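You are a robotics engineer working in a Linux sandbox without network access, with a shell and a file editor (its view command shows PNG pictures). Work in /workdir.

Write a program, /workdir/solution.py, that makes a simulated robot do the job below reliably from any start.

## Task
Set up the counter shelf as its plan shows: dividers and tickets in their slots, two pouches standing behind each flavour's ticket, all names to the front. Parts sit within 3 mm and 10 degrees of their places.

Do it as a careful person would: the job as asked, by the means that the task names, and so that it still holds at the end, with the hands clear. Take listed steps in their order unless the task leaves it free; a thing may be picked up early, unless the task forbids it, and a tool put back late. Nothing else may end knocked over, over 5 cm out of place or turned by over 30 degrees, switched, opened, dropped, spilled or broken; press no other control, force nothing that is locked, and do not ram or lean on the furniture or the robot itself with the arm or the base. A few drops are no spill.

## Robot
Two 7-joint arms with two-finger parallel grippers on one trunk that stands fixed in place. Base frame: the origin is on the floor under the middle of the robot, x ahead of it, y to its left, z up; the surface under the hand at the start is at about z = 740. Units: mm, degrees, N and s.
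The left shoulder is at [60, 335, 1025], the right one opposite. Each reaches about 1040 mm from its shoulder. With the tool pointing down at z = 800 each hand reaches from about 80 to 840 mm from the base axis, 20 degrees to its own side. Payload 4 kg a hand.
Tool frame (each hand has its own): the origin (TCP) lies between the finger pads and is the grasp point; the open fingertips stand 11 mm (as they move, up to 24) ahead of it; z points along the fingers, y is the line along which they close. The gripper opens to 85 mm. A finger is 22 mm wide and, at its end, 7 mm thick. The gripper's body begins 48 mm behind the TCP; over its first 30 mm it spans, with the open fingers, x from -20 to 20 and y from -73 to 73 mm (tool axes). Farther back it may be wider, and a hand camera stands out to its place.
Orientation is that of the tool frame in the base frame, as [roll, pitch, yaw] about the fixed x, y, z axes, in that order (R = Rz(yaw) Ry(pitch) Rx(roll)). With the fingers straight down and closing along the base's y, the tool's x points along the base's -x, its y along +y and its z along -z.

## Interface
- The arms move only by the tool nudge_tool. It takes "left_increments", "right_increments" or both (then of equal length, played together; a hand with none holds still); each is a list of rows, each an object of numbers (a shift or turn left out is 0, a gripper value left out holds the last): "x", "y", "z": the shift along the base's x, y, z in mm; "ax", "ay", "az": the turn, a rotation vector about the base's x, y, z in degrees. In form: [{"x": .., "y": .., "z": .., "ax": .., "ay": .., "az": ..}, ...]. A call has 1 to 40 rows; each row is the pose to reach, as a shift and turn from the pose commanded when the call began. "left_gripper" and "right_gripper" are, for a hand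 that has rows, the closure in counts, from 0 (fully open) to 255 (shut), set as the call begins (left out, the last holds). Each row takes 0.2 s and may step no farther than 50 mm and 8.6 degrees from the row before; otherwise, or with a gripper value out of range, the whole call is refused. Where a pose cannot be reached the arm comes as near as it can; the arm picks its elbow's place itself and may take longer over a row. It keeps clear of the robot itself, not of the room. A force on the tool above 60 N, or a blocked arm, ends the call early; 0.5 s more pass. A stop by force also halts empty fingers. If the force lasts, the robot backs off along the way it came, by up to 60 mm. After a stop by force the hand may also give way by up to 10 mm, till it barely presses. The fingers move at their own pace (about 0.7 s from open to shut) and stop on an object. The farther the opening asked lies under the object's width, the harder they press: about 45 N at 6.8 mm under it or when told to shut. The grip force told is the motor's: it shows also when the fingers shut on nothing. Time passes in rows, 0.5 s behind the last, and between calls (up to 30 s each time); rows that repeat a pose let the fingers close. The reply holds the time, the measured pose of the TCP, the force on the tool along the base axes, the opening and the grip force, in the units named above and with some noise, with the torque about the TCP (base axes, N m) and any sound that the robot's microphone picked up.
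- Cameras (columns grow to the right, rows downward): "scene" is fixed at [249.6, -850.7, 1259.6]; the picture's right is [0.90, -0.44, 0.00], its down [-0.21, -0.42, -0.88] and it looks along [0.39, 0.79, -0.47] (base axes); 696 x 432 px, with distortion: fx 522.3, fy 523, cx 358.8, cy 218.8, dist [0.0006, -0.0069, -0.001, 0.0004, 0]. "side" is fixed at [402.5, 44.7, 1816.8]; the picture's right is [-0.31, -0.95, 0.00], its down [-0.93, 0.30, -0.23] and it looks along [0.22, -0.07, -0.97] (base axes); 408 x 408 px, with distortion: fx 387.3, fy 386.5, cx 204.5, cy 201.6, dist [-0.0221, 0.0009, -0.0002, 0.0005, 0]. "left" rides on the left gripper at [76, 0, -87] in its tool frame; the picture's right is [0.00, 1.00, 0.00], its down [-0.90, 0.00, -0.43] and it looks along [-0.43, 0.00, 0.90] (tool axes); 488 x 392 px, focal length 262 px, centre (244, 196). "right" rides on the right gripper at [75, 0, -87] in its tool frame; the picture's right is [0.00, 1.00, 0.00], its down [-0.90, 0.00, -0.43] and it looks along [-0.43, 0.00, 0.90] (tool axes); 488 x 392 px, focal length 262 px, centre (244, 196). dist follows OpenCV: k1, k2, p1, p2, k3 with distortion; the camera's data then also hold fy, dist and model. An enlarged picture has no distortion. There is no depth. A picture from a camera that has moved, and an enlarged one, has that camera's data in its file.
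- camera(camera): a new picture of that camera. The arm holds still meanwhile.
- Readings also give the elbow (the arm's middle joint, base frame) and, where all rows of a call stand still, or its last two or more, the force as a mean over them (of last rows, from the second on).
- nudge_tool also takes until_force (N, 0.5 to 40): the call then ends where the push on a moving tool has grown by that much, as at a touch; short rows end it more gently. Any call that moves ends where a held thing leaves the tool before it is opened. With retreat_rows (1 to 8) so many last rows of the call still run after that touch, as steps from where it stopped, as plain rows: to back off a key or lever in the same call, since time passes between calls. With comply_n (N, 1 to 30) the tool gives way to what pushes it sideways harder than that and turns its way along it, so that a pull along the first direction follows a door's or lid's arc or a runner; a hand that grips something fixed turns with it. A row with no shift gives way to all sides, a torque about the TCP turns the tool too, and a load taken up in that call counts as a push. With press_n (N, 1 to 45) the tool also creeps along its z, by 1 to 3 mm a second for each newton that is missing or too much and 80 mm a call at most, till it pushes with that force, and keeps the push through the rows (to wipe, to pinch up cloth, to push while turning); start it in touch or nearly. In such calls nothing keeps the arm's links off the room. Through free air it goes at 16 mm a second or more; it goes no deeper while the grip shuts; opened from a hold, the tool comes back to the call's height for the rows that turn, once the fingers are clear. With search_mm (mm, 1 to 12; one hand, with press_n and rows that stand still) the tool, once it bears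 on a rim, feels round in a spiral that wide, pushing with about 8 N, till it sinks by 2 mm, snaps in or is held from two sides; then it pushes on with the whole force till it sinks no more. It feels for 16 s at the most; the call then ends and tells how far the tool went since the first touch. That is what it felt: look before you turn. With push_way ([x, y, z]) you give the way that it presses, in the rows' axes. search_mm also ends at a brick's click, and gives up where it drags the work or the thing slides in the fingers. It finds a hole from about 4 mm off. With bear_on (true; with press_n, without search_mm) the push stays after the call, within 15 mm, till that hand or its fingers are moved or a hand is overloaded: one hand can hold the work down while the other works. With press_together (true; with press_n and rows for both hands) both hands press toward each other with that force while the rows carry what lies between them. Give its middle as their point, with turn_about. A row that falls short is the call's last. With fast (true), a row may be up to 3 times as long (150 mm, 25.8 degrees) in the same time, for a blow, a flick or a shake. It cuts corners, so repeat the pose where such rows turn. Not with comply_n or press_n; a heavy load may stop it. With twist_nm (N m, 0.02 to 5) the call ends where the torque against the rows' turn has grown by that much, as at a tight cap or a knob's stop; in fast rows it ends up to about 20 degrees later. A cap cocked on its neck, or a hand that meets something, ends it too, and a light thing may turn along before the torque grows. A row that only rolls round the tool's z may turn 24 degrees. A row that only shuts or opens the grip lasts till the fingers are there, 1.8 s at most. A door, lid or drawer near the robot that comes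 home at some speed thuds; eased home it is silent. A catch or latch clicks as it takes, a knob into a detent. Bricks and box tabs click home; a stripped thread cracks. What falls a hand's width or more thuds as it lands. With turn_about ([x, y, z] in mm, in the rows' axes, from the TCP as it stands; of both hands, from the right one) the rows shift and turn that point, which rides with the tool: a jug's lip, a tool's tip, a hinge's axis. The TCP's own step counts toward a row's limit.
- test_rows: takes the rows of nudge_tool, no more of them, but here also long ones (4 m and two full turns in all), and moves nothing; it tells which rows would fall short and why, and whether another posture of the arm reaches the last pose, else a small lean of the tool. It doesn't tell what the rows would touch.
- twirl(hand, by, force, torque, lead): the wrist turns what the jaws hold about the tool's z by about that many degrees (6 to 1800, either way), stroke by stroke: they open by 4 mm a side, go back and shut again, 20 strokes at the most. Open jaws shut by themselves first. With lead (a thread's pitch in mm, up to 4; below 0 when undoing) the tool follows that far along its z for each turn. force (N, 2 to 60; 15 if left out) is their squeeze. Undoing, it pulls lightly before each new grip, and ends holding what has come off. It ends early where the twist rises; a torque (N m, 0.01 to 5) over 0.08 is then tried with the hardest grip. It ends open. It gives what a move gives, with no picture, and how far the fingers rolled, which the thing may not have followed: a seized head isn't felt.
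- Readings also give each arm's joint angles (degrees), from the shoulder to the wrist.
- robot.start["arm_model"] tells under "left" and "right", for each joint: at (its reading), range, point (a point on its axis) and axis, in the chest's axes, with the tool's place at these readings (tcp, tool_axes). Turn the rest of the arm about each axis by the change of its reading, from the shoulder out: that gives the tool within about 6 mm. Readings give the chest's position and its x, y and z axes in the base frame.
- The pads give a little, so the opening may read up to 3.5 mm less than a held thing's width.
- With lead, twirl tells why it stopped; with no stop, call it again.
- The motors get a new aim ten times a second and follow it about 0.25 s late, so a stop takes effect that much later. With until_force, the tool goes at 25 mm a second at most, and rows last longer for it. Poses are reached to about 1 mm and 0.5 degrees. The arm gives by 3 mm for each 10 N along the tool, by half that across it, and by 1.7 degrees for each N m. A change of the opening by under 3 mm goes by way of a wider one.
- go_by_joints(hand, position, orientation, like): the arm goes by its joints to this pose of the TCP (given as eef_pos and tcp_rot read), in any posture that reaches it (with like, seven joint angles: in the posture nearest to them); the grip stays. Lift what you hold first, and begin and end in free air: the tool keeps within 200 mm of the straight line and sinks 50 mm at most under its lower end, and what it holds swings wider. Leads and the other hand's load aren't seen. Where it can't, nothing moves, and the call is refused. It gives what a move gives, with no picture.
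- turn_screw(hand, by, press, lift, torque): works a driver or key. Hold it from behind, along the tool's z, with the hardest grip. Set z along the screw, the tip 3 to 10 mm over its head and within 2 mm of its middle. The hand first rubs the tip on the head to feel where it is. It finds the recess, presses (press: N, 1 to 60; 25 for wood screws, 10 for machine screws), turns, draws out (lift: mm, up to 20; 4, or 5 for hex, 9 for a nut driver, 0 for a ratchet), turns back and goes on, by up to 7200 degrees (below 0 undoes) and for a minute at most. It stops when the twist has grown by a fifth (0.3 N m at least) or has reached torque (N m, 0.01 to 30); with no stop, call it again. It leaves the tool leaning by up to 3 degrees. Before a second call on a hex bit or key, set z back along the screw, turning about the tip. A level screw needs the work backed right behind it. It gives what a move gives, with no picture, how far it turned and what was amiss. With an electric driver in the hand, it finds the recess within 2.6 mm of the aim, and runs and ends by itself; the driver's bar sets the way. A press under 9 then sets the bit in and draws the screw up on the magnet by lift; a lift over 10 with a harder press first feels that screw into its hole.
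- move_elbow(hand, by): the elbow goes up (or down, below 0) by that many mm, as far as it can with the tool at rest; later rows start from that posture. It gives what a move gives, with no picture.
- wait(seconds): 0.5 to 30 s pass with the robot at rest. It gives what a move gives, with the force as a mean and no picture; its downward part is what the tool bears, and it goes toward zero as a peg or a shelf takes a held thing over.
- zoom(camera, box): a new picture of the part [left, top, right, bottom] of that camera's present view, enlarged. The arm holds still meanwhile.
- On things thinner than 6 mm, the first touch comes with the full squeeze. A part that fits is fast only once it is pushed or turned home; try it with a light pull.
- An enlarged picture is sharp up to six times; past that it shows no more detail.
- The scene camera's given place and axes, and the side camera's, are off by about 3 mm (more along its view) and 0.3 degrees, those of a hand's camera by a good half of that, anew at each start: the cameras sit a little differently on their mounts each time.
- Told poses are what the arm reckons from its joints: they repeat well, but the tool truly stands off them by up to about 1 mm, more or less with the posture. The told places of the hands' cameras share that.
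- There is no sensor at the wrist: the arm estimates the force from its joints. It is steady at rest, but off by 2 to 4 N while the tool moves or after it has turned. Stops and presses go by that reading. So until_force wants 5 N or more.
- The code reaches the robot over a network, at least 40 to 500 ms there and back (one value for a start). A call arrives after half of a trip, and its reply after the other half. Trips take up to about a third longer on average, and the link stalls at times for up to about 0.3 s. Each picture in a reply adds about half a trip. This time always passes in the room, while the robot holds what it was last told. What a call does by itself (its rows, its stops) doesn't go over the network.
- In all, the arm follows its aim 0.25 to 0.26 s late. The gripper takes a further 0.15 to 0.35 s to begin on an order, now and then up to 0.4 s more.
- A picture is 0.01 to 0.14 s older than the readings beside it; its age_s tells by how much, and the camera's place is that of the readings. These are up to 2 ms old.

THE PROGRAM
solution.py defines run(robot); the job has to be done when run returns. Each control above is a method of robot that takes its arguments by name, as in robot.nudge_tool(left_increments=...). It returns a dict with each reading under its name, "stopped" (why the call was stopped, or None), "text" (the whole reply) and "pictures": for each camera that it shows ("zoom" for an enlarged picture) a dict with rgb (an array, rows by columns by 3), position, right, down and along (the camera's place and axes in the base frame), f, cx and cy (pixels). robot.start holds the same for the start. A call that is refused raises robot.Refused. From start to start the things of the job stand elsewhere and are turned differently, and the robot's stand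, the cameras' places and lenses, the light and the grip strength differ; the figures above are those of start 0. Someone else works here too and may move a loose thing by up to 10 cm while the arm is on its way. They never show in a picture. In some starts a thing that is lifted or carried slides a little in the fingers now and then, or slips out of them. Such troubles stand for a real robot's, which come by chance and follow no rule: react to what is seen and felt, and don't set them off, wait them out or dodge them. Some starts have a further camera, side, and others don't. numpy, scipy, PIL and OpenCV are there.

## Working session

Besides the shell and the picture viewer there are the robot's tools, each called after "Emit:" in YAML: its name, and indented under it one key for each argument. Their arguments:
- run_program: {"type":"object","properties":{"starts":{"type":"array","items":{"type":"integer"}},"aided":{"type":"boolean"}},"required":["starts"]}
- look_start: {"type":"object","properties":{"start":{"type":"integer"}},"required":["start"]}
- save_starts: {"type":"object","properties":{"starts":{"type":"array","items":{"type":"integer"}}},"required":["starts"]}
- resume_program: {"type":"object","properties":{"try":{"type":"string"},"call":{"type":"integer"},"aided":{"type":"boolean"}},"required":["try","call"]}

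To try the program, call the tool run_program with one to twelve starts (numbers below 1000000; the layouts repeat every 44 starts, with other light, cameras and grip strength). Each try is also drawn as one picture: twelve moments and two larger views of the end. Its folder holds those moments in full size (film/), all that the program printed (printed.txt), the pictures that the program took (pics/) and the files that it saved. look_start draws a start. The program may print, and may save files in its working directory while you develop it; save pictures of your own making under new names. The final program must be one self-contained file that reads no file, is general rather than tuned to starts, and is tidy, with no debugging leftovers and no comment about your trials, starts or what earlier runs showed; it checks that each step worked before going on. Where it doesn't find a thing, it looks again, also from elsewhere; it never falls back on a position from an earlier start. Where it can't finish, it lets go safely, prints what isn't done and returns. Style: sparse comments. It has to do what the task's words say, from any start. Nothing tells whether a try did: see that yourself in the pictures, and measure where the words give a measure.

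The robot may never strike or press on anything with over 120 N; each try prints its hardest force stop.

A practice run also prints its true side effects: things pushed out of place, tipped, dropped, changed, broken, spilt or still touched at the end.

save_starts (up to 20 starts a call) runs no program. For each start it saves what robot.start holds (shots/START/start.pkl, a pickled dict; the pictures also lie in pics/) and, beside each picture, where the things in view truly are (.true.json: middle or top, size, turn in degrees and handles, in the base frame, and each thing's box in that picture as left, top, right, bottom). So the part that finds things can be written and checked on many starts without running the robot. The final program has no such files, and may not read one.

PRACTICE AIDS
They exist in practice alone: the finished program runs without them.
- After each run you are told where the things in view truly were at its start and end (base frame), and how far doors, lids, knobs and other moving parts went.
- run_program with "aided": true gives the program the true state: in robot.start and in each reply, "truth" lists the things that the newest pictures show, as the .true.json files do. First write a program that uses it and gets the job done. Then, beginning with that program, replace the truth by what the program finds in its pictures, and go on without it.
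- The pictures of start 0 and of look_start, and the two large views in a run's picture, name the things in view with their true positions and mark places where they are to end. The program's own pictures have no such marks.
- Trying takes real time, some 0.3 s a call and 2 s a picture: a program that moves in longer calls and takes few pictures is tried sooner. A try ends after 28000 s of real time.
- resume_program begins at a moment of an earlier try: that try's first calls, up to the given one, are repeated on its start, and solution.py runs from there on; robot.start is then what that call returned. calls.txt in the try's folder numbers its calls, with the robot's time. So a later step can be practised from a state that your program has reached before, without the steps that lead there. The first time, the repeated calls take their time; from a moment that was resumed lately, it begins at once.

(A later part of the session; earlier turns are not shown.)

```bash
cd /workdir/dev && cat p5_counter.py
```

```text
# ---------------------------------------------------------------- the counter

SLIDING = (10, 10, 0.01, 0.01, 0.01, 10)
ROAMING = (20, 20, 0.01, 0.01, 0.01, 10)
SLOTTED = (0.3, 0.3, 0.01, 0.01, 0.01, 0.3)
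TUMBLING = (8, 8, 5, 10, 10, 10)
CAMERA_PLAY = (1.5, 1.5, 1.5, 0.3, 0.3, 0.3)
HELD_FAST = {Plate: (0.7, 0.4, 0.7, 0.3, 0.7, 0.3), Pouch: (2, 0.7, 1, 1, 3, 2)}
SLIPPED = {Plate: (8, 0.4, 8, 0.5, 12, 0.5), Pouch: (8, 0.7, 8, 3, 12, 5)}
FRAME_IN_SHADE = Boxes.spanning(*FRAME_WALLS, (-183, 183, -64, -63, 0, SHELF_Z), (-183, -182, -64, 64, 0, SHELF_Z),
                                (182, 183, -64, 64, 0, SHELF_Z)).grown(2)
PLAN_COLUMNS = (-160, -95, -32, 31)


class Sighting(namedtuple('Sighting', 'pose edges colour area oddness')):
    """A fitted pose, how well edges and colours bear it out, and the share of the skin in view."""

    @property
    def looks(self):
        return self.edges + max(self.colour, -0.1) / 2

    @property
    def merit(self):
        return self.looks - self.oddness

    @property
    def credible(self):
        return self.merit > 0.55 and self.area > 0.08

    @property
    def promise(self):
        """The merit in a search, where a sliver may fit by chance."""
        return self.merit - np.interp(self.area, (0, 0.1, 0.5), (1, 0.3, 0))


class Counter:
    """What is known of the things on the table; a pose of None means not found."""

    def __init__(self):
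        self.rng = np.random.default_rng(0)
        self.table = self.front = None
        tray = tray_shape()
        self.card = Thing('plan', Fixture('white', [(-210, 210, 0, 2, 0, 297)]))
        self.frame, self.rack = Thing('frame', frame_shape()), Thing('rack', rack_shape())
        self.fixtures = [self.frame, self.rack, Thing('tray', tray), Thing('tray', tray)]
        self.shapes = {'divider': Divider()}
        for flavour, design in FLAVOURS.items():
            self.shapes[f'{flavour} ticket'] = Ticket(design.ticket)
            self.shapes[f'{flavour} pouch'] = Pouch(design)
        self.order = list(FLAVOURS)
        self.loose = [Thing(name, self.shapes[name]) for name, _ in self.layout()]

    def layout(self):
        rows = list(zip(ROW_X, self.order))
        return ([('divider', shift(x, DIVIDER_Y, SHELF_Z) @ turn('z', 90)) for x in DIVIDER_X]
                + [(f'{flavour} ticket', shift(x, TICKET_Y, SHELF_Z)) for x, flavour in rows]
                + [(f'{flavour} pouch', shift(x, y, SHELF_Z))
                   for y in (BACK_CELL_Y, FRONT_CELL_Y) for x, flavour in rows])

    def places(self):
        return [Thing(name, self.shapes[name], self.frame.pose @ pose) for name, pose in self.layout()]

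    def empty_places(self):
        return [place for place in self.places() if not any(thing.fills(place) for thing in self.loose)]

    def unplaced(self):
        """The things that are found, but not in a place of theirs."""
        places = self.places()
        return [thing for thing in self.loose if thing.pose is not None and not any(map(thing.fills, places))]

    def in_the_way(self, boxes, without=None):
        return [thing for thing in self.known(without)
                if thing in self.loose and thing.boxes().gap(boxes) < 0]

    def in_frame(self):
        """The things in or on the frame, highest first."""
        room = Boxes.spanning((-180, 180, -66, 61, SHELF_Z, 150)).at(self.frame.pose)
        return sorted(self.in_the_way(room), key=lambda thing: -thing.middle()[2])

    def known(self, *without):
        return [thing for thing in self.fixtures + self.loose
                if thing.pose is not None and thing not in without]

    def missing(self):
        return [thing for thing in self.fixtures + self.loose if thing.pose is None]

    def boxes(self, *without):
        return sum((thing.boxes() for thing in self.known(*without)), Boxes())

    def obstacles(self, without=None):
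        depth, length, _ = self.table.halves[0]
        wall = Boxes.spanning((-length - 200, -length - 30, -500, 2 * depth, -100, 1000)).at(self.front)
        return self.boxes(without) + self.card.boxes().grown(8) + wall + self.table

    def floor(self, point):
        """The height of the flat surface under a point."""
        for fixture in self.fixtures:
            half = fixture.shape.boxes.halves[0]
            if fixture.pose is not None and (abs(apply(inv(fixture.pose), point)) < half)[:2].all():
                return TABLE_Z + 2 * half[2]
        return TABLE_Z

    def settled(self, shape, pose):
        """The nearest pose in which the shape rests flat on what is under it."""
        up = max((pose[:3, :3] @ stance[2, :3] for stance in shape.stances), key=lambda way: way[2])
        middle = apply(pose, shape.middle)
        levelled = motion(np.r_[middle, unit(np.cross(up, UP)) * angle(up, UP)]) @ shift(*-middle) @ pose
        return shape.resting(levelled, self.floor(middle))

    def find_table(self, views):
        """Finds the table, the middle of its front edge and the plan card that stands on it."""
        grid = np.moveaxis(np.mgrid[0:1500:8, -1200:1200:8, TABLE_Z:TABLE_Z + 1][..., 0], 0, -1)
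        wooden = np.zeros(grid.shape[:2], np.uint8)
        for view in views:
            pixels = view.project(grid)[0]
            wooden |= view.contains(pixels) & (likeness(view.sample(pixels)).argmax(-1) == INK['wood'])
        points = grid[cv2.morphologyEx(wooden, cv2.MORPH_OPEN, np.ones((7, 7))) > 0]
        if len(points) < 3000:
            return False
        (x0, y0, _), (x1, y1, _) = np.percentile(points, (0.3, 99.7), axis=0)
        self.table = Boxes.spanning((x0, x1, y0, y1, TABLE_Z - 30, TABLE_Z))
        self.front = shift(x0, (y0 + y1) / 2, TABLE_Z) @ turn('z', -90)
        fits = [fit_outline(views, self.card.shape, self.front @ shift(x, y, 5) @ turn('x', -30),
                            Boxes(), (40, 40, 0.5, 0.2, 0.2, 5), reaches=(25, 15, 8, 4, 2))
                for x in range(-100, 101, 50) for y in range(500, 751, 40)]
        best = max(fits, key=lambda fit: fit.support)
        self.card.pose = best.pose
        return best.support > 0.4

    def read_plan(self, views):
        """Reads the order of the flavours from the colours of the plan's columns."""
        patch = np.array([(x, 0, z) for x in (-10, 0, 10) for z in (42, 69, 245, 255)])
        bands = [INK[design.band] for design in FLAVOURS.values()]
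        votes = np.zeros((len(PLAN_COLUMNS), len(COLOURS)))
        for view, (column, x) in itertools.product(views, enumerate(PLAN_COLUMNS)):
            points = apply(self.card.pose, patch + (x, 0, 0))
            inks = likeness(view.colours(points)).argmax(-1)
            np.add.at(votes[column], inks, view.sees(points, Boxes()))
        self.order = [list(FLAVOURS)[k] for k in linear_sum_assignment(-votes[:, bands])[1]]

    def shelf(self, without=None):
        """The frame and the things placed in it as one shape, and the boxes of all else."""
        axes, shape = self.frame.pose, copy.copy(self.frame.shape)
        parts = self.known(without, *self.unplaced(), *self.fixtures[1:])
        outlines = [part.outline(axes) for part in parts if not isinstance(part.shape, Pouch)]
        shape.outline = Outline(*map(np.concatenate, zip(*outlines)))
        shape.skin = Skin(*map(np.concatenate, zip(*(part.skin(axes) for part in parts))))
        shape.boxes = sum((part.boxes() for part in parts), Boxes()).at(inv(axes))
        return shape, self.boxes(without, *parts)

    def move_frame(self, pose):
        """Gives the frame a new pose; what is in it moves along."""
        move = pose @ inv(self.frame.pose)
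        for thing in [*self.in_frame(), self.frame]:
            thing.pose = move @ thing.pose

    def track_frame(self, views):
        """Tells whether the frame shows away from its place, and if so follows it there."""
        (shelf, cover), pose = self.shelf(), self.frame.pose
        best = fit_widely(views, shelf, pose, cover, SLIDING, 6)
        if best.support < 0.43 or shelf.distance(best.pose, pose) > 7:
            around = pose @ motion(self.rng.uniform(-1, 1, (5000, 6)) * (120, 120, 0, 0, 0, 30))
            for start in search(shelf, self.evidences(views), self.rng, around)[:4]:
                fit = fit_widely(views, shelf, start, cover, ROAMING, 14, rounds=4)
                best = fit if fit.support > best.support + 0.03 and fit.count > best.count / 2 else best
        moved = best.support > 0.3 and shelf.distance(best.pose, pose) > 7
        if moved:
            self.move_frame(best.pose)
        return moved

    def refit_frame(self, views):
        """Gives the frame the mean of its poses in close views; tells whether any showed it."""
        (shelf, cover), pose = self.shelf(), self.frame.pose
        fits = [fit_widely([view], shelf, pose, cover, SLIDING, 6) for view in views]
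        steps = [step_between(np.eye(4), inv(pose) @ fit.pose) for fit in fits if fit.support > 0.35]
        if steps:
            self.move_frame(pose @ motion(np.mean(steps, 0)))
        return bool(steps)

    def anchor(self, arm, view, without=None):
        """Takes the error of the arm's pose out of its view, as far as the frame shows it."""
        view.pose = inv(arm.error) @ view.pose
        (shelf, cover), height = self.shelf(without), view.eye[2] - TABLE_Z
        fit = fit_widely([view], shelf, self.frame.pose, cover, CAMERA_PLAY, max(3, height / 100), view.pose)
        if fit.count > max(60, 0.3 * height) and fit.support > 0.38:
            arm.correct(self.frame.pose @ inv(fit.pose))
        view.pose = arm.error @ view.pose
        return view

    def seats(self, shape):
        """The places in the rack and the frame that are made for a shape."""
        seats = [] if self.rack.pose is None else [self.rack.pose @ slot for slot in shape.slots]
        return seats + [place.pose for place in self.places() if place.shape is shape]

    def fit_flat(self, shape, start, views, cover):
        """Fits a shape as resting flat; a slot of the frame leaves a plate hardly any play."""
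        rest = self.settled(shape, start)
        for place, flip in itertools.product(self.places(), shape.flips):
            if place.shape is shape and shape.distance(rest, place.pose @ flip) < 5:
                return fit_outline(views, shape, place.pose @ flip, cover, SLOTTED, reaches=(2.5, 1.5))
        return fit_outline(views, shape, rest, cover, SLIDING, reaches=(5, 2.5, 1.5))

    def fit(self, thing, start, views, cover):
        """Fits a thing's outline, as resting flat unless the views or its neighbours speak against that."""
        shape = thing.shape
        if shape.hollow:
            return fit_outline(views, shape, start, cover, SLIDING)
        flats = []
        if shape.distance(self.settled(shape, start), start) < 1:
            flats.append(self.fit_flat(shape, start, views, cover))
            if not 0.25 < flats[0].support < 0.8:
                return flats[0]
        free = fit_outline(views, shape, start, cover, TUMBLING, reaches=(8, 6, 4, 2.5, 1.5, 1.5))
        sunk = self.floor(apply(free.pose, shape.middle)) - shape.lowest(free.pose)
        if 0 < sunk < 5:
            free = free._replace(pose=shift(z=sunk) @ free.pose)
        if not flats or shape.distance(flats[0].pose, free.pose) > 4:
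            flats.append(self.fit_flat(shape, free.pose, views, cover))
        flat = max(flats, key=lambda fit: fit.support)
        favour = np.interp(shape.distance(flat.pose, free.pose), (3, 12), (1.2, 1.08))
        objection = max(self.oddness(thing, flat.pose) - self.oddness(thing, free.pose), 0)
        return flat if favour * flat.support - objection >= free.support else free

    def oddness(self, thing, pose):
        """How much speaks against a pose before looking: that it floats, pierces or balances."""
        shape, middle = thing.shape, apply(pose, thing.shape.middle)
        if shape.hollow:
            return 0.0
        flat = shape.distance(pose, self.settled(shape, pose)) < 1
        boxes, give = shape.boxes.at(pose), 5 if isinstance(shape, Pouch) else 1.5
        for offset in (inv(seat) @ pose for seat in self.seats(shape)):
            aside = abs(apply(offset, shape.middle) - shape.middle)[:2]
            if abs(offset[1, 1]) > 0.95 and (aside < (25, 6)).all() and abs(shape.lowest(offset)) < 3:
                pierces = bool(self.in_the_way(boxes.grown(1 - give), thing))
                return 0.1 * (np.trace(offset) < 3.8) + 0.05 * (not flat) + 0.7 * pierces
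        steady = flat and (isinstance(shape, Pouch) or abs(pose[2, 1]) > 0.9)
        gap = min(boxes.gap(self.boxes(thing) + self.table + self.card.boxes()), middle[2] - self.floor(middle))
        return 0.1 + 0.1 * (not steady) + np.interp(gap, (-give - 10, -give, 4, 8), (0.9, 0, 0, 0.3))

    def judge(self, thing, start, evidences):
        shape, cover, views = thing.shape, self.boxes(thing), [evidence.view for evidence in evidences]
        fit = self.fit(thing, start, views, cover)
        oriented = shape.oriented(fit.pose, views, cover)
        if oriented is not fit.pose:
            fit = self.fit(thing, oriented, views, cover)
        sums = np.zeros(2)
        for evidence in evidences:
            seen = evidence.view.sees(apply(fit.pose, shape.skin.points), cover)
            if seen.any():
                sums += evidence.score(Skin(*(part[seen] for part in shape.skin)), fit.pose[None])[:, 0]
        refutations = sum(shape.distance(fit.pose, pose) < 10 for pose in thing.refuted)
        return Sighting(fit.pose, fit.support, sums[0] / (sums[1] + 1), sums[1] / shape.skin.areas.sum(),
                        self.oddness(thing, fit.pose) + 0.08 * refutations)

    def explain(self, evidences, things):
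        for evidence, thing in itertools.product(evidences, things):
            if thing is self.card:
                evidence.add(thing.boxes().grown(4))
            elif thing.pose is not None:
                evidence.add(thing.boxes(), [thing.shape.colour] if thing.shape.hollow else COLOURS)
                if thing is self.frame:
                    evidence.add(FRAME_IN_SHADE.at(thing.pose), ('black', 'soot', 'brown'))

    def evidences(self, views, things=()):
        evidences = [Evidence(view, self.table) for view in views]
        self.explain(evidences, [self.card, *things])
        return evidences

    def guesses(self, thing, evidences):
        shape, views = thing.shape, [evidence.view for evidence in evidences]
        starts = search(shape, evidences, self.rng, anywhere(shape, evidences, self.rng))
        if not shape.hollow:
            return starts + thing.former + self.seats(shape)
        starts = [start @ turn('z', yaw) for start in starts[:2] for yaw in (0, 90, 180, 270)]
        return [fit_widely(views, shape, start, self.boxes(thing), ROAMING, 14, rounds=4).pose
                for start in starts if start[0, 1] > 0.7]

    def find(self, things, evidences, seated=False):
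        """Gives poses to the things that have none, clearest first; later searches accept poorer ones."""
        while lost := {thing.shape: thing for thing in things if thing.pose is None}:
            sightings = [(self.judge(thing, start, evidences), shape) for shape, thing in lost.items()
                         for start in (self.seats(shape) if seated else self.guesses(thing, evidences))]
            sightings.sort(key=lambda pair: -pair[0].promise)
            least = 0.7 if seated else 0
            found = False
            for sighting, shape in sightings:
                thing = next((thing for thing in things if thing.shape is shape and thing.pose is None), None)
                if (thing and sighting.promise > max(least, 0.55 - 0.07 * min(thing.searches, 3))
                        and not (seated and sighting.oddness > 0.07)
                        and self.judge(thing, sighting.pose, evidences).merit > sighting.merit - 0.12):
                    thing.pose, found, least = sighting.pose, True, max(least, 0.7)
                    self.explain(evidences, [thing])
            if seated or not found:
                return

    def confirm(self, things, evidences, tolerance):
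        """Updates the poses that are off by more than the tolerance, and forgets those not borne out."""
        for thing in [thing for thing in things if thing.pose is not None]:
            sighting = self.judge(thing, thing.pose, evidences)
            if sighting.area > 0.12 and sighting.looks < np.clip(0.25 + sighting.oddness, 0.35, 0.65):
                thing.forget()
            elif sighting.credible and thing.shape.distance(sighting.pose, thing.pose) > tolerance:
                thing.pose = sighting.pose
        self.explain(evidences, things)

    def take_stock(self, views, tolerance, searching=False):
        evidences = self.evidences(views, [self.frame])
        self.confirm(self.fixtures[1:], evidences, tolerance)
        if searching:
            self.find(self.fixtures, evidences)
        self.confirm(self.loose, evidences, tolerance)
        if searching:
            self.find(self.loose, evidences, seated=True)
            for kind in (Pouch, Plate):
                self.find([thing for thing in self.loose if isinstance(thing.shape, kind)], evidences)
            for thing in self.missing():
                thing.searches += 1

    def sight(self, thing, views):
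        """The thing where it was taken to be, unless it shows better nearby, or clearly better elsewhere."""
        evidences = self.evidences(views, self.known(thing))
        nearby = fit_widely(views, thing.shape, thing.pose, self.boxes(thing), SLIDING, 6, rounds=2)
        starts = [thing.pose, nearby.pose, *self.guesses(thing, evidences)]
        sightings = [self.judge(thing, start, evidences) for start in starts]
        sightings[2:] = [other for other in sightings[2:] if other.credible and other.area > sightings[0].area / 2]
        merits = np.array([sighting.merit for sighting in sightings])
        merits[:2] += 0.2, 0.17
        return sightings[merits.argmax()]

    def close_views(self, thing, arm):
        return [self.anchor(hand, hand.camera.look(thing.surroundings(margin)), thing)
                for hand, margin in ((arm, 30), (arm.other, 50))]

    def look_at(self, thing, arm):
        """Measures a resting thing with the hand close by; forgets its pose if it isn't there."""
        sighting = self.sight(thing, self.close_views(thing, arm))
        if sighting.looks < 0.3:
            thing.forget(refuted=True)
            raise Setback(f"the {thing.name} isn't where it was")
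        thing.pose = sighting.pose

    def look_at_load(self, arm):
        """Measures how the load sits in the fingers."""
        thing = arm.load
        kind = Pouch if isinstance(thing.shape, Pouch) else Plate
        thing.pose = arm.pose @ inv(arm.grasp.tool)
        views = self.close_views(thing, arm)
        tool, hold, cover = arm.pose, inv(arm.grasp.tool), self.boxes(thing)
        pads = tool @ shift(z=fingertip(arm.width) - 8)
        firm = fit_outline(views, thing.shape, tool @ hold, cover, HELD_FAST[kind], pads, (4, 2.5, 1.5, 1.5))
        slips = [fit_outline(views, thing.shape, pads @ shift(z=z) @ turn('y', tilt) @ inv(pads) @ tool @ hold,
                             cover, SLIPPED[kind], pads, (8, 6, 4, 2.5, 1.5, 1.5))
                 for z in (0, 7) for tilt in (0, -12, 12)]
        slipped = max(slips, key=lambda fit: fit.support)
        best = slipped if slipped.support > firm.support + 0.08 else firm
        thing.pose, arm.grasp = best.pose, arm.grasp._replace(tool=inv(best.pose) @ tool)
```

```bash
cd /workdir/dev && cat p6_job.py
```

```text
# ---------------------------------------------------------------- planning

STAND_OFF = shift(z=-60)
MOST_DRAGS = 8
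Carry = namedtuple('Carry', 'cost thing arm grasp target')


def first(options):
    return next(filter(None, options), None)


def sweep(tool, grasp):
    """The room that the hand takes as it comes in, shuts and lifts."""
    shut, opened = hand_boxes(grasp.width, 5), hand_boxes(grasp.opening, 5)
    return (shut.at(tool) + shut.at(shift(z=40) @ tool) + opened.at(tool)
            + opened.at(tool @ shift(z=-30)) + opened.at(tool @ STAND_OFF))


def clearance(tool, grasp, obstacles):
    return sweep(tool, grasp).gap(obstacles, 15)


def crowding(tool, grasp, obstacles):
    gap = clearance(tool, grasp, obstacles)
    return 3 / (gap + 0.5) if gap > 0.2 else np.inf


def reach_cost(arm, tools):
    tools = np.array([tools, tools @ STAND_OFF, shift(z=60) @ tools])
    points = np.array([tools, tools @ shift(z=-WRIST_TO_TCP)])[..., None, :2, 3]
    apart = norm(points - arm.other.joints()[:, :2], axis=-1).min((0, -1))
    return np.where(apart > 150, arm.strain(tools), np.inf).max(0)


class Planner:
    def __init__(self, rig, counter):
        self.rig, self.counter = rig, counter
        self.failures, self.homes = [], {}

    def costs(self, grasps, poses, obstacles):
        """The cost of holding a thing at each of some like poses (rows) by each arm and grasp."""
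        tools = np.array(poses)[:, None] @ np.array([grasp.tool for grasp in grasps])
        costs = np.stack([reach_cost(arm, tools) for arm in self.rig.arms], 1)
        for k, grasp in enumerate(grasps):
            if np.isfinite(costs[..., k]).any():
                costs[..., k] += grasp.cost / 2 + crowding(tools[0, k], grasp, obstacles)
        for arm, tool in self.failures:
            unlike = (norm(tools[..., :3, 3] - tool[:3, 3], axis=-1) / 40
                      + norm(tools[..., :3, :3] - tool[:3, :3], axis=(-2, -1)) * 2)
            costs[:, self.rig.arms.index(arm)] += 2 * np.exp(-unlike ** 2)
        return costs.reshape(len(poses), -1)

    def free_spots(self, thing):
        counter = self.counter
        boxes = sum((lost.shape.boxes.at(pose) for lost in counter.missing() for pose in lost.former),
                    counter.boxes(thing))
        room = Boxes.spanning((-60, 60, -60, 60, 0, 110))
        spots = [counter.front @ shift(x, y) for x in (-260, -170, -80, 80, 170, 260) for y in (118, 178)]
        return [spot for spot in spots if room.at(spot).gap(boxes) > 0]

    def rests(self, shape, without):
        """Groups of like poses to put a thing down in, on the table or in the rack, each with its cost."""
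        counter, centred, spots = self.counter, shift(*-shape.middle), self.free_spots(without)
        groups = [([shape.resting(spot @ turn('z', yaw) @ footing @ centred)
                    for spot in spots for yaw in range(0, 360, 20)], cost) for footing, cost in shape.footings]
        if counter.rack.pose is not None:
            slots = [counter.rack.pose @ slot for slot in shape.slots]
            slots = [slot for slot in slots if not counter.in_the_way(shape.boxes.at(slot).grown(4), without)]
            groups += [([shape.resting(slot @ turn('z', yaw) @ edge @ centred, slot[2, 3])
                         for slot in slots for yaw in (0, 180)], 1.5) for edge in Plate.ON_EDGE]
        return [(poses, cost) for poses, cost in groups if poses]

    def carry(self, thing, goal):
        """The first carry on the easiest way to the goal, or to a rest elsewhere if there is no goal."""
        shape, obstacles = thing.shape, self.counter.obstacles(thing)
        holder = next((arm for arm in self.rig.arms if arm.load is thing), None)
        grasps = shape.grasps + ([holder.grasp] if holder else [])
        options = list(itertools.product(self.rig.arms, grasps))
        if holder:
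            start = np.where([arm is holder and grasp is holder.grasp for arm, grasp in options], 0, np.inf)
        else:
            start = self.costs(grasps, [thing.pose], obstacles)[0]
        ends = [] if goal is None else [goal @ twin for twin in shape.twins]
        tables = [self.costs(grasps, [end], obstacles) for end in ends]
        targets, checked, floor = list(ends), set(), self.counter.table.grown((500, 500, 0))
        if not np.isfinite(start).any():
            return None
        if not ends or (start + np.vstack(tables)).min() > 5:
            for poses, cost in self.rests(shape, thing if ends or holder else None):
                targets += poses
                tables.append(self.costs(grasps, poses, floor) + cost)
        costs = np.vstack(tables or [np.full(len(options), np.inf)])
        while chain := cheapest_chain(start, costs, len(ends) or len(targets)):
            total, holds = chain
            unchecked = {hold for hold in holds if hold[0] >= len(ends)} - checked
            if not unchecked:
                row, column = holds[0]
                return Carry(total, thing, *options[column], targets[row])
            for row, column in unchecked:
                grasp = options[column][1]
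                tool = targets[row] @ grasp.tool
                costs[row, column] += 3 * (crowding(tool, grasp, obstacles) - min(crowding(tool, grasp, floor), 5))
            checked |= unchecked
        return None

    def tows_too_far(self, thing, step):
        """Whether what the thing lies on would end out of place if it came along."""
        shifts = [fixture.middle() - self.homes.setdefault(fixture, fixture.middle())
                  for fixture in self.counter.known()
                  if fixture.shape.hollow and fixture.boxes().gap(thing.boxes()) < 3]
        return any(norm(so_far + step) > 42 for so_far in shifts)

    def drag(self, thing):
        """A short drag under the shut fingertips to where the thing is easier to grasp."""
        counter, shape, presses = self.counter, thing.shape, thing.presses()
        obstacles, pivot = counter.obstacles(thing), shift(*apply(thing.pose, shape.press_points[0]))
        start = self.costs(presses, [thing.pose], obstacles)[0]
        if thing.drags >= MOST_DRAGS or not np.isfinite(start).any():
            return None

        def overlap(move):
            return -min(thing.boxes().at(shift(z=9) @ move).gap(obstacles), 0)

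        drags, options = [], list(itertools.product(self.rig.arms, presses))
        for mm, way, yaw in itertools.product((20, 40), range(0, 360, 45), (0, -40, 40)):
            step = mm * turn('z', way)[:3, 0]
            move = shift(*step) @ pivot @ turn('z', yaw) @ inv(pivot)
            target, jam = move @ thing.pose, overlap(move) - overlap(np.eye(4))
            on_table = shape.boxes.at(target).corners()[..., 0].min() > counter.front[0, 3] + 30
            if jam < 6 and on_table and not self.tows_too_far(thing, step):
                totals = start + self.costs(presses, [target], obstacles)[0]
                ease = np.exp(-self.costs(shape.grasps, [target], obstacles) / 3).sum()
                cost = totals.min() - 3 * np.log(ease + 1e-3) + max(jam, 0) / 2 + mm / 30 + abs(yaw) / 20
                drags.append(Carry(cost, thing, *options[totals.argmin()], target))
        return min((drag for drag in drags if np.isfinite(drag.cost)), key=lambda drag: drag.cost, default=None)

    def blockers(self, thing):
        """The fewest neighbours that have to go before the thing can be grasped, or else dragged."""
        counter = self.counter
        fixed = sum((fixture.boxes() for fixture in counter.known() if fixture.shape.hollow), counter.table)
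        for grasps in (thing.shape.grasps, thing.presses()):
            costs = self.costs(grasps, [thing.pose], fixed + counter.card.boxes()).reshape(2, -1).min(0)
            groups = [counter.in_the_way(sweep(thing.pose @ grasps[k].tool, grasps[k]).grown(0.3), thing)
                      for k in np.argsort(costs) if np.isfinite(costs[k])]
            if any(groups):
                return min(filter(None, groups), key=len)
        return []

    def route(self, arm, target, by_joints):
        """The poses above the hand and above its target between which it passes clear of everything."""
        body, obstacles = arm.body(), self.counter.obstacles(arm.load)

        def gap(poses):
            return min(body.at(pose).gap(obstacles, 40) for pose in poses)

        def can_rise(low, high):
            return gap(arm.glide([low, high], 20)) > min(gap([low]) - 1, 3)

        for height in (890 if arm.load else 920, 950, 990, 1030) if by_joints else (0, 860, 900, 940, 980, 1030):
            up, over = arm.raised(arm.aim, height), arm.raised(target, height)
            if by_joints:
                clear = gap(arm.swing_path(up, over)) > 35
            else:
                clear = gap(arm.glide([up, up, over], 20, 5)) > 18
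            if (clear and can_rise(arm.aim, up) and can_rise(target, over)
                    and (by_joints or arm.can_follow([up, over, target]))):
                return up, over
        return None


def cheapest_chain(start, costs, ends):
    """The cost and the holds (pose, option) of the best run of carries to one of the first rows."""
    to_go = [np.where(np.arange(len(costs)) < ends, 0, np.inf)]
    for _ in range(3):
        to_go.append(np.minimum(to_go[-1], (costs + (costs + to_go[-1][:, None]).min(0)).min(1)))
    total, holds, row = (start + costs + to_go[-1][:, None]).min(), [], None
    if not np.isfinite(total):
        return None
    while row is None or row >= ends:
        totals = (start if row is None else costs[row]) + costs + to_go.pop()[:, None]
        onto, column = np.unravel_index(totals.argmin(), totals.shape)
        holds += [(onto, column)] + ([] if row is None else [(row, column)])
        row = onto
    return total, holds


# ---------------------------------------------------------------- the job

# Vantages: how far to the hand's own side, how far back and how high; of the table, then of the frame.
LOOKOUT, OVERHEAD = (400, 200, 450), (240, 420, 430)
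ABOVE_FRAME, BEFORE_FRAME = (200, -60, 270), (220, -300, 300)
MOST_CARRIES = 80


class Job:
    def __init__(self, robot):
        self.rig = Rig(robot)
        self.arms = self.rig.arms
        self.counter = Counter()
        self.planner = Planner(self.rig, self.counter)
        self.carries = 0

    def travel(self, arm, target):
        """Takes the hand over the target; if it is empty or turns far, by the joints, which keeps the elbow in."""
        arm.correct()
        twist = abs(swing_and_twist(target)[1] - swing_and_twist(arm.aim)[1])
        for by_joints in (False, True) if arm.load and twist < 65 else (True, False):
            route = self.planner.route(arm, target, by_joints)
            if route and not by_joints:
                return arm.go(*route, mm=28)
            if route:
                if not near(arm.aim, route[0], 5, 1):
                    arm.follow(route[:1])
                if arm.swing(route[1]):
                    return None
        raise Setback(f'no way for the {arm.name} hand')

    def watch(self, arm, axes, vantage, x, y):
        """Takes an empty hand to a vantage, with its camera on a point."""
        across, deep, high = vantage
        pose = arm.camera.facing(*apply(axes, [(-across * arm.side, deep, high), (x, y, 20)]))
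        if not near(arm.aim, pose, 15, 3):
            try:
                self.travel(arm, pose)
            except Setback:
                arm.follow([arm.raised(arm.aim, 1030)], mm=12, until_force=15)
                arm.swing(arm.raised(pose, 1030))
        if arm.opening < FULLY_OPEN:
            arm.set_opening(FULLY_OPEN)

    def park(self):
        for arm in self.arms:
            self.watch(arm, self.counter.front, LOOKOUT, 0, 380)

    def get_bearings(self):
        counter, views = self.counter, []
        for arm in self.arms:
            arm.camera.calibrate()
        for eye, ahead in (((400, 380, 1200), 620), ((450, 280, 1250), 750), ((420, 450, 1150), 550)):
            for arm in self.arms:
                arm.swing(arm.camera.facing(np.multiply(eye, (1, arm.side, 1)), (ahead, 0, TABLE_Z)))
            views += [arm.camera.balanced_look() for arm in self.arms]
            if counter.find_table(views):
                counter.read_plan(views)
                counter.find([counter.frame], counter.evidences(views))
                if counter.frame.pose is not None:
                    return
        raise Setback("the table, the plan or the frame wasn't found")

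    def wide_views(self):
        return [arm.camera.look() for arm in self.arms]

    def measure_frame(self):
        counter = self.counter
        for _ in range(3):
            for arm in self.arms:
                self.watch(arm, counter.frame.pose, ABOVE_FRAME, -120 * arm.side, 0)
            if counter.refit_frame(self.wide_views()):
                return
            self.park()
            counter.track_frame(self.wide_views())
        raise Setback("the frame can't be made out")

    def tile(self, axes, x, y, half_x=170, half_y=140):
        region = apply(axes, CUBE * (half_x, half_y, 45) + (x, y, 45))
        return [self.counter.anchor(arm, arm.camera.look(region)) for arm in self.arms]

    def shelf_tiles(self):
        frame = self.counter.frame.pose
        return (self.tile(frame, -90, 0, 110, 80) + self.tile(frame, 90, 0, 110, 80)
                + self.tile(frame, 0, -140, 160, 70))

    def survey(self):
        """Looks closely at the shelf, then over the whole table for as long as something is missing."""
        counter = self.counter
        self.measure_frame()
        views = self.shelf_tiles()
        for arm in self.arms:
            self.watch(arm, counter.frame.pose, BEFORE_FRAME, 0, -90)
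        views += self.shelf_tiles()
        counter.take_stock(views, 2.5)
        for vantage in (LOOKOUT, OVERHEAD):
            if counter.missing():
                for x in (-325, 325, 0):
                    for arm in self.arms:
                        self.watch(arm, counter.front, vantage, x, 380)
                    views += self.tile(counter.front, x, 400) + self.tile(counter.front, x, 130)
                counter.take_stock(views, 4, searching=True)
        self.park()

    def glance(self):
        """Tells whether the frame and the things yet to be placed are still where they were."""
        counter = self.counter
        views, missing = self.wide_views(), counter.missing()
        if counter.track_frame(views):
            return False
        watched = counter.fixtures[1:] + counter.unplaced()
        evidences = counter.evidences(list(map(counter.anchor, self.arms, views)),
                                      [thing for thing in counter.known() if thing not in watched])
        counter.confirm(watched, evidences, 10)
        return counter.missing() == missing

    def due(self, patient=True):
        """The empty places whose turn it is; without patience, also those of later steps."""
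        empty = self.counter.empty_places()
        return [place for place in empty if type(place.shape) is type(empty[0].shape) or not patient]

    def carry_away(self, thing):
        """A carry that takes a thing to its place if that is due, or else to a rest."""
        goals = [place.pose for place in self.due()
                 if place.shape is thing.shape and not self.counter.in_the_way(place.boxes(), thing)]
        goals.sort(key=lambda goal: thing.shape.distance(goal, thing.pose) > 20)
        return first(self.planner.carry(thing, goal) for goal in goals + [None])

    def make_room(self, thing):
        """A drag that frees a thing, or a carry that takes away a neighbour."""
        drag = self.planner.drag(thing)
        if drag and drag.cost < 20 and thing.drags < 2:
            return drag
        carry = first(self.planner.carry(blocker, None) for blocker in self.planner.blockers(thing))
        thing.hemmed_in = bool(carry)
        return carry or drag

    def fill(self, place):
        carries = (self.planner.carry(thing, place.pose)
                   for thing in self.counter.unplaced() if thing.shape is place.shape)
        return min(filter(None, carries), key=lambda carry: carry.cost, default=None)

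    def next_carry(self, patient):
        counter = self.counter
        unplaced = counter.unplaced()
        urgent = ([thing for thing in counter.in_frame() if thing in unplaced]
                  + [thing for thing in unplaced if thing.hemmed_in])
        places = [place for place in self.due(patient) if not counter.in_the_way(place.boxes())]
        wanted = [thing for thing in unplaced if any(thing.shape is place.shape for place in places)]
        return (first(map(self.carry_away, urgent)) or first(map(self.make_room, urgent))
                or first(map(self.fill, places)) or first(map(self.make_room, wanted)))

    def set_down(self, arm):
        """A carry that puts the load on the nearest free spot, turned as it is."""
        thing = arm.load
        ways = sorted((spot[:3, 3] - thing.middle() for spot in self.planner.free_spots(thing)), key=norm)
        rests = (thing.shape.resting(shift(*way) @ thing.pose) for way in ways)
        return first(Carry(0, thing, arm, arm.grasp, rest) for rest in rests)

    def approach(self, arm, thing, grasp):
        planned, stand_off = thing.pose, thing.pose @ grasp.tool @ STAND_OFF
        arm.set_opening(grasp.opening)
        self.travel(arm, stand_off)
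        arm.go(stand_off, mm=25)
        self.counter.look_at(thing, arm)
        thing.pose = min((thing.pose @ twin for twin in thing.shape.twins), key=lambda pose: norm(pose - planned))
        if (not near(planned, thing.pose, 12, 15)
                or clearance(thing.pose @ grasp.tool, grasp, self.counter.obstacles(thing)) < -1):
            raise Setback(f'the {thing.name} needs another grasp')

    def pick(self, arm, thing, grasp):
        tool, arm.grasp = thing.pose @ grasp.tool, grasp
        arm.go(tool @ shift(z=-35), mm=15)
        if grasp.shallow:
            arm.go(tool @ shift(z=-5), mm=6, until_force=12)
            if arm.follow([shift(z=-3) @ tool], mm=1, until_force=6):
                arm.go(shift(z=1) @ arm.aim)
        else:
            arm.go(tool, mm=6, until_force=12)
        arm.set_opening(grasp.width - 7)
        if not arm.holding or arm.width > grasp.width + 6:
            raise Setback(f'no hold on the {thing.name}')
        x, _, z = apply(inv(tool), arm.pose[:3, 3])
        arm.load, arm.grasp = thing, grasp._replace(tool=grasp.tool @ shift(x, 0, z))
        arm.go(shift(z=25) @ tool, mm=6, until_force=15)

    def drag(self, arm, thing, grasp, move):
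        thing.drags += 1
        tool = thing.pose @ grasp.tool
        self.planner.failures.append((arm, move @ tool))
        arm.go(shift(z=12) @ tool, mm=12)
        if arm.follow([shift(z=-12) @ tool], mm=2, until_force=6):
            arm.follow([move @ arm.aim], mm=3, press_n=6, push_way=[0, 0, -1])
        arm.follow([shift(z=10) @ arm.aim, arm.aim @ STAND_OFF], mm=12)
        thing.former, thing.pose = [thing.pose], move @ thing.pose
        self.counter.look_at(thing, arm)

    def check_load(self, arm, target):
        if not arm.holding:
            raise Setback(f'the {arm.load.name} has slipped out')
        self.counter.look_at_load(arm)
        if clearance(shift(z=3) @ target @ arm.grasp.tool, arm.grasp, self.counter.obstacles(arm.load)) < -2:
            raise Setback(f'the {arm.load.name} sits wrongly in the fingers')

    def put(self, arm, target):
        thing, shape = arm.load, arm.load.shape

        def above(height, aside=(0, 0)):
            return shift(*aside, height) @ target @ arm.grasp.tool

        self.travel(arm, above(65))
        self.check_load(arm, target)
        into_frame = self.counter.frame.boxes().gap(shape.boxes.at(target)) < 3
        if into_frame and self.counter.track_frame(self.wide_views()):
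            raise Setback('the frame has moved')
        body, obstacles = arm.body(), self.counter.obstacles(thing)
        berth = max(((0, 0), (-3, 0)), key=lambda aside: body.at(above(25, aside)).gap(obstacles, 3))
        arm.go(arm.raised(above(65, berth), arm.aim[2, 3]), above(65, berth), mm=15)
        for aside in ((0, 0), (0, 0), (-1.5, 1), (1.5, -1), (-1.5, -1), (1.5, 1)):
            arm.go(above(20, berth), mm=6, until_force=10)
            self.check_load(arm, target)
            arm.go(above(19, aside), mm=3)
            arm.follow([above(-shape.seating_depth, aside)], mm=3, until_force=shape.seating_force)
            self.check_load(arm, target)
            if shape.lowest(thing.pose) < shape.lowest(target) + 4.5:
                break
        else:
            raise Setback(f"the {thing.name} doesn't go in")
        self.let_go(arm)
        thing.pose = self.counter.settled(shape, thing.pose)
        self.counter.look_at(thing, arm)

    def let_go(self, arm):
        arm.set_opening(max(arm.grasp.opening, arm.width + 4 * arm.holding))
        arm.load = arm.grasp = None
        arm.follow([arm.aim @ STAND_OFF], mm=12)

    def attempt(self, carry):
        """Makes a carry and tells whether it worked; if not, the hand draws back with what it still holds."""
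        _, thing, arm, grasp, target = carry
        tool, move = thing.pose @ grasp.tool, target @ inv(thing.pose)
        try:
            if not arm.load:
                self.approach(arm, thing, grasp)
                if not grasp.width:
                    self.drag(arm, thing, grasp, move)
                    return False
                if thing.fills(Thing('goal', thing.shape, target)):
                    return True
                thing.touch_ups += near(thing.pose, target, 10, 20)
                self.pick(arm, thing, grasp)
            thing.hemmed_in, thing.searches, thing.refuted = False, 0, []
            tool = target @ arm.grasp.tool
            self.put(arm, target)
            return True
        except Setback as setback:
            print(setback)
        if arm.load:
            arm.follow([arm.raised(arm.aim, 900)], mm=12)
            thing.pose = arm.pose @ inv(arm.grasp.tool)
            if not arm.holding:
                arm.load = arm.grasp = None
                thing.forget()
                return False
        elif arm.grasp:
            self.let_go(arm)
            thing.forget(refuted=True)
        self.planner.failures.append((arm, tool))
        return False

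    def unload(self, arm):
        """Puts down what a hand still holds after a setback, if need be right where it is."""
        for _ in range(3):
            if arm.load and (carry := self.planner.carry(arm.load, None) or self.set_down(arm)):
                self.attempt(carry)
        if arm.load:
            arm.load.forget()
            arm.follow([placed(arm.aim, (*arm.aim[:2, 3], TABLE_Z))], mm=5, until_force=7)
            self.let_go(arm)

    def carry_on(self, patient):
        """Makes carries for as long as all goes as planned."""
        while self.carries < MOST_CARRIES and (carry := self.next_carry(patient)):
            self.carries += 1
            worked = self.attempt(carry)
            self.unload(carry.arm)
            self.park()
            if not (self.glance() and worked):
                return

    def work(self):
        idle = 0
        self.survey()
        while self.counter.empty_places() and idle < 3:
            carries = self.carries
            self.carry_on(patient=idle < 2)
            idle = 0 if self.carries > carries else idle + 1
            for thing in self.counter.unplaced() if idle else ():
                thing.forget()
            self.survey()

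    def run(self):
        try:
            self.get_bearings()
            self.work()
        except Exception as error:
            print(f'stopped: {error!r}')
            for arm in self.arms:
                with suppress(Setback):
                    self.unload(arm)
        if self.counter.frame.pose is None:
            print('not done: the whole shelf')
        else:
            for place in self.counter.empty_places():
                print(f'not done: {place.name}')


def run(robot):
    Job(robot).run()
```

```bash
cd /workdir/dev && cat t85.py; cat t43.py; cat w.py; ls /workdir; ls /workdir/runs 2>/dev/null | tail -40; nproc
```

```text
# replay look_at on the pictures of an unaided run, with the state of an aided record of the same start
from w import *
def graft(R,run,k,base,tag,widths):
    P=sorted(glob.glob(f'/workdir/runs/{run}/pics/*.png'),key=lambda f:int(f.split('/')[-1].split('_')[0]))
    new=[];T={}
    for f,cam in zip(P[k:k+2],(tag[2],'left' if tag[2]=='right' else 'right')):
        j=json.load(open(f[:-3]+'json'));r=R.S[2+(cam=='right')]
        T[cam]=camera_pose(j)@inv(camera_pose(r))@r['T'][cam]
        p=dict(R.S[base]);p.update(j);p.update(png=cv2.imencode('.png',cv2.imread(f)[...,::-1].copy())[1],cam=cam,tag=tag,gain=next(q['gain'] for q in R.S[6:] if q['cam']==cam),pose=T[cam]@inv(r['T'][cam])@r['pose'],hold={});new.append(p)
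    B=sum((hand_boxes(w).at(t) for w,t in zip(widths,T.values())),Boxes()).grown(1)
    rd={}
    for cam,t in T.items(): rd[cam+'_eef_pos']=t[:3,3];rd[cam+'_tcp_rot']=Rotation.from_matrix(t[:3,:3]).as_euler('xyz',degrees=True)
    for p in new: p.update(T=T,boxes=(B.poses,B.halves),reading=rd)
    R.S+=new;return len(R.S)-2
L=[];oj=Counter.judge
def judge(s,*a): r=oj(s,*a);L.append(r);return r
Counter.judge=judge
ims=[]
for n,base,name,y,w,K in (('33',126,'pudina mix ticket',-56,20,(128,)),('35',316,'pudina mix pouch',28,79,(-70,-60,-56,-46,-42,-32,-28,-18)),('36',590,'pudina mix pouch',-20,79,(-36,))):
    if len(sys.argv)>1 and n not in sys.argv: continue
    R=Rec('024_start'+n)
    for k in K:
        c=R.counter(base);F=inv(c.frame.pose);idx=min((i for i,t in enumerate(c.loose) if t.name==name),key=lambda i:abs(apply(F,c.loose[i].middle())[1]-y))
        i=graft(R,'023_start'+n,k,base,('at',idx,'right'),(w,85))
        for rep in range(6 if n=='33' else 1):
            c=R.counter(i);t=c.loose[idx];arm=R.arms(i);L.clear();c.look_at(t,arm)
            print(n,k,apply(F,t.middle()),t.pose[2,:3],'anch',step_between(inv(arm.error)@arm.pose,arm.pose)[:3],'|',*['%s e%.2f c%.2f a%.2f o%.2f;'%(apply(F@s.pose,t.shape.middle).round(1),*s[1:]) for s in L[:2]+sorted(L[2:],key=lambda s:-s.merit*s.credible)[:1]])
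        for v in (arm.v,arm.other.v): ims.append(label(draw(v,[(t.shape,t.pose,(0,255,0)),(c.frame.shape,c.frame.pose,(0,0,255))],c.boxes(t,c.frame),1,np.clip(255*(v.rgb[...,::-1]/200)**.75,0,255).astype('u1').copy()),'%s %d'%(n,k)))
mont('/workdir/tmp/a.png',ims[:8],4)
# replay + draw
from w import *
ims=[]
for a in sys.argv[1:]:
  n,*I=a.split(':');R=Rec(n)
  for i in map(int,I):
    c=R.counter(i);t=c.loose[R.S[i]['tag'][1]];arm=R.arms(i)
    try: c.look_at(t,arm) if R.S[i]['tag'][0]=='at' else c.look_at_load(arm)
    except Setback as e: print(e);continue
    e,T=R.err(i,t);print(n,i,e,T and (T['yaw'],T['tilt']),t.pose[2,:3])
    for v in (arm.v,arm.other.v): ims.append(label(draw(v,[(t.shape,t.pose,(0,255,0))],c.boxes(t),1,np.clip(255*(v.rgb[...,::-1]/200)**.75,0,255).astype('u1').copy()),'%s %d'%(n,v.index)))
mont('/workdir/tmp/a.png',ims,4)
"""replay helpers for runs recorded with the full job"""
from v import *
import lib
class Rec:
    def __init__(s,name): s.name=name;s.start,s.S=load(name);s.rigid()
    def rigid(s):
        import os
        if 'rigid' in s.S[0] or os.environ.get('OLD'): return
        M={}
        for p in s.S[:2]:
            q=dict(p);q['rgb']=cv2.imdecode(p['png'],1);v=View(q,camera_pose(p),np.float32(1),Boxes());t=p['T'][p['cam']];M[p['cam']]=shift(*-fit_pads(v,t)[0])@inv(t)@v.pose
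        for p in s.S: p['pose']=p['T'][p['cam']]@M[p['cam']]
    def view(s,i):
        p=dict(s.S[i]);p['rgb']=cv2.imdecode(p['png'],1);g=p['gain'] if np.ndim(p['gain']) else next(q['gain'] for q in s.S if q['cam']==p['cam'] and np.ndim(q['gain']))
        v=View(p,p['pose'].copy(),g,Boxes(*p['boxes']));v.p=p;v.index=i;return v
    def aview(s,i):
        v=s.view(i);v.pose=s.S[i].get('anchored',v.pose);return v
    def counter(s,i):
        p=s.S[i];c=C;c.card.pose=p['card'];c.front=p['front'];c.table=Boxes(*p['table'])
        for t,(n,pose) in zip(c.fixtures+c.loose,p['known']): t.pose=pose
        for t,f in zip(c.fixtures+c.loose,p.get('former',())): t.former=f
        return c
    def arms(s,i):
        a,b=FArm(s,i),FArm(s,i+1);a.other,b.other=b,a;return a
    def true(s,i,name,n=2):
        return [t for p in s.S[i:i+n] for t in p['truth'] or () if tname(t)==name]
    def frame(s):
        return next(tpose(t) for p in s.S for t in p['truth'] if 'frame' in t['name'])
    def err(s,i,thing,pose=None,n=2):
        pose=thing.pose if pose is None else pose
        m=apply(inv(C.frame.pose)@pose,thing.shape.middle);F=s.frame()
        T=s.true(i,thing.name,n)
        if not T: return np.full(3,np.nan),None
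        t=min(T,key=lambda t:norm(apply(inv(F),t['centre'])-m));return m-apply(inv(F),t['centre']),t
    def tagged(s,kind):
        L=[i for i,p in enumerate(s.S) if p['tag'] and p['tag'][0]==kind and p['cam']==p['tag'][2]]
        return L
class FArm:
    def __init__(s,R,i):
        p=R.S[i];s.R,s.i,s.name=R,i,p['cam'];s.pose=p['T'][s.name];s.width=p['w'][s.name];s.camera=s;s.load=None;s.error=np.eye(4)
        if s.name in p['hold']: k,g=p['hold'][s.name];s.load=C.loose[k];s.grasp=Grasp(*g)
        r=p['reading'];s.error=s.pose@inv(shift(*r[s.name+'_eef_pos'])@turn('xyz',r[s.name+'_tcp_rot']))
    def look(s,pts=None): s.v=s.R.view(s.i);return s.v
    def correct(s,e): s.pose=e@inv(s.error)@s.pose;s.error=e
PAL=(np.array([[np.exp(l+(2*r+y)/3),np.exp(l+(y-r)/3),np.exp(l-(r+2*y)/3)] for l,r,y,*_ in COLOURS.values()])-12)
def label(im,s): cv2.putText(im,s,(4,16),0,.5,(0,255,255),1,cv2.LINE_AA);return im
class FRobot:
    Refused=KeyError
    def __init__(s,start): s.start=start
def job(R,i):
    J=Job(FRobot(R.start));J.rig.reading={**R.start,**R.S[i]['reading']};J.counter=J.planner.counter=R.counter(i)
    for a in J.arms: a.aim=a.pose
    return J
def show(c,k): return k and '%s %s w%d %s to %s up %s $%.1f'%(k.thing.name,k.arm.name,k.grasp.width,k.grasp.tool[:3,2],apply(inv(c.frame.pose)@k.target,k.thing.shape.middle).round(),k.target[2,:3],k.cost)
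dev
dev_old1
dev_old2
dev_old3
dev_old4
dev_old5
dev_old6
dev_old7
dev_old8
dev_old9
pics
runs
shots
solution.py
start0
tmp
018_start16
019_start10
019_start18
019_start19
019_start22
019_start23
019_start24
019_start25
019_start26
020_start24
020_start27
020_start28
020_start29
020_start30
020_start31
020_start51
020_start62
021_start44
021_start45
021_start46
021_start47
021_start49
021_start53
022_start46
022_start48
022_start52
022_start53
022_start57
022_start60
023_start32
023_start33
023_start34
023_start35
023_start36
023_start37
024_start33
024_start35
024_start36
024_start54
024_start55
2
```

```bash
cd /workdir/dev && cp -r /workdir/dev /workdir/dev_old10 && time python3 t85.py 35 36; grep -n "def fills" -A22 p2_shapes.py; grep -n "class Thing" -A30 p2_shapes.py
```

```text
35 -70 [134.46  29.86  67.33] [-0.02  0.07  1.  ] anch [-0.91 -0.44  0.57] | [134.5  29.9  67.3] e0.71 c-0.14 a0.30 o0.05; [133.9  29.9  67.5] e0.71 c-0.14 a0.30 o0.05; [134.1  29.9  67.5] e0.70 c-0.14 a0.30 o0.05;
35 -60 [132.73  29.88  67.6 ] [-0.03  0.07  1.  ] anch [-0.67 -0.54  0.45] | [132.7  29.9  67.6] e0.72 c-0.08 a0.28 o0.05; [132.6  29.8  67.6] e0.72 c-0.09 a0.27 o0.05; [132.6  29.8  67.6] e0.72 c-0.08 a0.27 o0.05;
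35 -56 [132.55  29.74  67.65] [-0.04  0.07  1.  ] anch [-0.82 -0.7   0.32] | [132.5  29.7  67.6] e0.73 c-0.12 a0.25 o0.05; [132.4  29.7  67.6] e0.73 c-0.12 a0.25 o0.05; [132.5  29.7  67.6] e0.73 c-0.12 a0.25 o0.05;
35 -46 [133.24  29.91  67.62] [-0.03  0.06  1.  ] anch [-0.67 -0.56  0.32] | [133.2  29.9  67.6] e0.71 c-0.04 a0.25 o0.05; [133.1  29.9  67.6] e0.71 c-0.06 a0.25 o0.05; [133.2  29.9  67.6] e0.70 c-0.05 a0.25 o0.05;
35 -42 [133.16  29.97  67.65] [-0.04  0.07  1.  ] anch [-0.78 -0.63  0.34] | [133.2  30.   67.6] e0.72 c-0.10 a0.26 o0.05; [133.1  29.9  67.6] e0.72 c-0.09 a0.26 o0.05; [133.1  30.   67.7] e0.72 c-0.10 a0.26 o0.05;
35 -32 [133.47  30.23  67.68] [-0.04  0.07  1.  ] anch [-0.59 -0.44  0.31] | [133.5  30.2  67.7] e0.71 c-0.11 a0.24 o0.05; [133.4  30.2  67.7] e0.71 c-0.11 a0.24 o0.05; [133.4  30.2  67.7] e0.71 c-0.10 a0.24 o0.05;
35 -28 [133.68  30.18  67.65] [-0.04  0.07  1.  ] anch [-0.89 -0.51  0.36] | [133.7  30.2  67.7] e0.71 c-0.07 a0.25 o0.05; [133.6  30.1  67.6] e0.71 c-0.07 a0.25 o0.05; [133.6  30.2  67.7] e0.71 c-0.07 a0.25 o0.05;
35 -18 [133.24  29.84  67.65] [-0.04  0.07  1.  ] anch [-0.63 -0.46  0.29] | [133.2  29.8  67.7] e0.71 c-0.07 a0.24 o0.05; [133.1  29.8  67.7] e0.71 c-0.06 a0.24 o0.05; [133.2  29.8  67.7] e0.71 c-0.07 a0.24 o0.05;
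36 -36 [134.81 -20.37  66.25] [ 0. -0.  1.] anch [-0.98 -0.02  0.45] | [134.8 -20.4  66.3] e0.61 c0.18 a0.32 o0.00; [135.  -20.3  66.3] e0.62 c0.18 a0.32 o0.00; [134.8 -20.4  66.3] e0.62 c0.18 a0.32 o0.00;
374:    def fills(self, place):
375-        middle, leeway = shift(*self.shape.middle), min(self.shape.leeway + 0.3 * self.touch_ups, 3)
376-        return (self.shape is place.shape and self.pose is not None and
377-                any(near(self.pose @ twin @ middle, place.pose @ middle, leeway, 7) for twin in self.shape.twins))
378-
379-    def outline(self, axes):
380-        pose = inv(axes) @ self.pose
381-        points, *ways, inks, shading = self.shape.outline
382-        return Outline(apply(pose, points), *(way @ pose[:3, :3].T for way in ways), inks, shading)
383-
384-    def skin(self, axes):
385-        pose, skin = inv(axes) @ self.pose, self.shape.skin
386-        return skin._replace(points=apply(pose, skin.points), normals=skin.normals @ pose[:3, :3].T)
387-
388-    def presses(self):
389-        """Ways to set the shut fingertips on its top, as grasps of no width."""
390-        back, found = inv(self.pose), []
391-        for point, cost in zip(apply(shift(z=200) @ self.pose, self.shape.press_points), (0, 2, 2)):
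392-            top = point - UP * self.boxes().hit(point, -UP[None])
393-            for lean, yaw in itertools.product((0, 20, 35), (-45, 0, 45, 90)):
394-                axes = back @ turn('zy', (yaw, -lean))
395-                tips = apply(back, top + UP * lean / 7)
396-                found += grasps_at(tips, axes[:3, 1], -axes[:3, 2], 0, 0, cost + lean / 15)
357:class Thing:
358-    def __init__(self, name, shape, pose=None):
359-        self.name, self.shape, self.pose = name, shape, pose
360-        self.former, self.refuted = [], []
361-        self.hemmed_in, self.touch_ups, self.searches, self.drags = False, 0, 0, 0
362-
363-    def forget(self, refuted=False):
364-        if self.pose is not None:
365-            self.refuted += [self.pose] * refuted
366-            self.former, self.pose = [self.pose], None
367-
368-    def boxes(self):
369-        return self.shape.boxes.at(self.pose)
370-
371-    def middle(self):
372-        return apply(self.pose, self.shape.middle)
373-
374-    def fills(self, place):
375-        middle, leeway = shift(*self.shape.middle), min(self.shape.leeway + 0.3 * self.touch_ups, 3)
376-        return (self.shape is place.shape and self.pose is not None and
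377-                any(near(self.pose @ twin @ middle, place.pose @ middle, leeway, 7) for twin in self.shape.twins))
378-
379-    def outline(self, axes):
380-        pose = inv(axes) @ self.pose
381-        points, *ways, inks, shading = self.shape.outline
382-        return Outline(apply(pose, points), *(way @ pose[:3, :3].T for way in ways), inks, shading)
383-
384-    def skin(self, axes):
385-        pose, skin = inv(axes) @ self.pose, self.shape.skin
386-        return skin._replace(points=apply(pose, skin.points), normals=skin.normals @ pose[:3, :3].T)
387-
real	0m20.242s
user	0m22.730s
sys	0m0.600s
```

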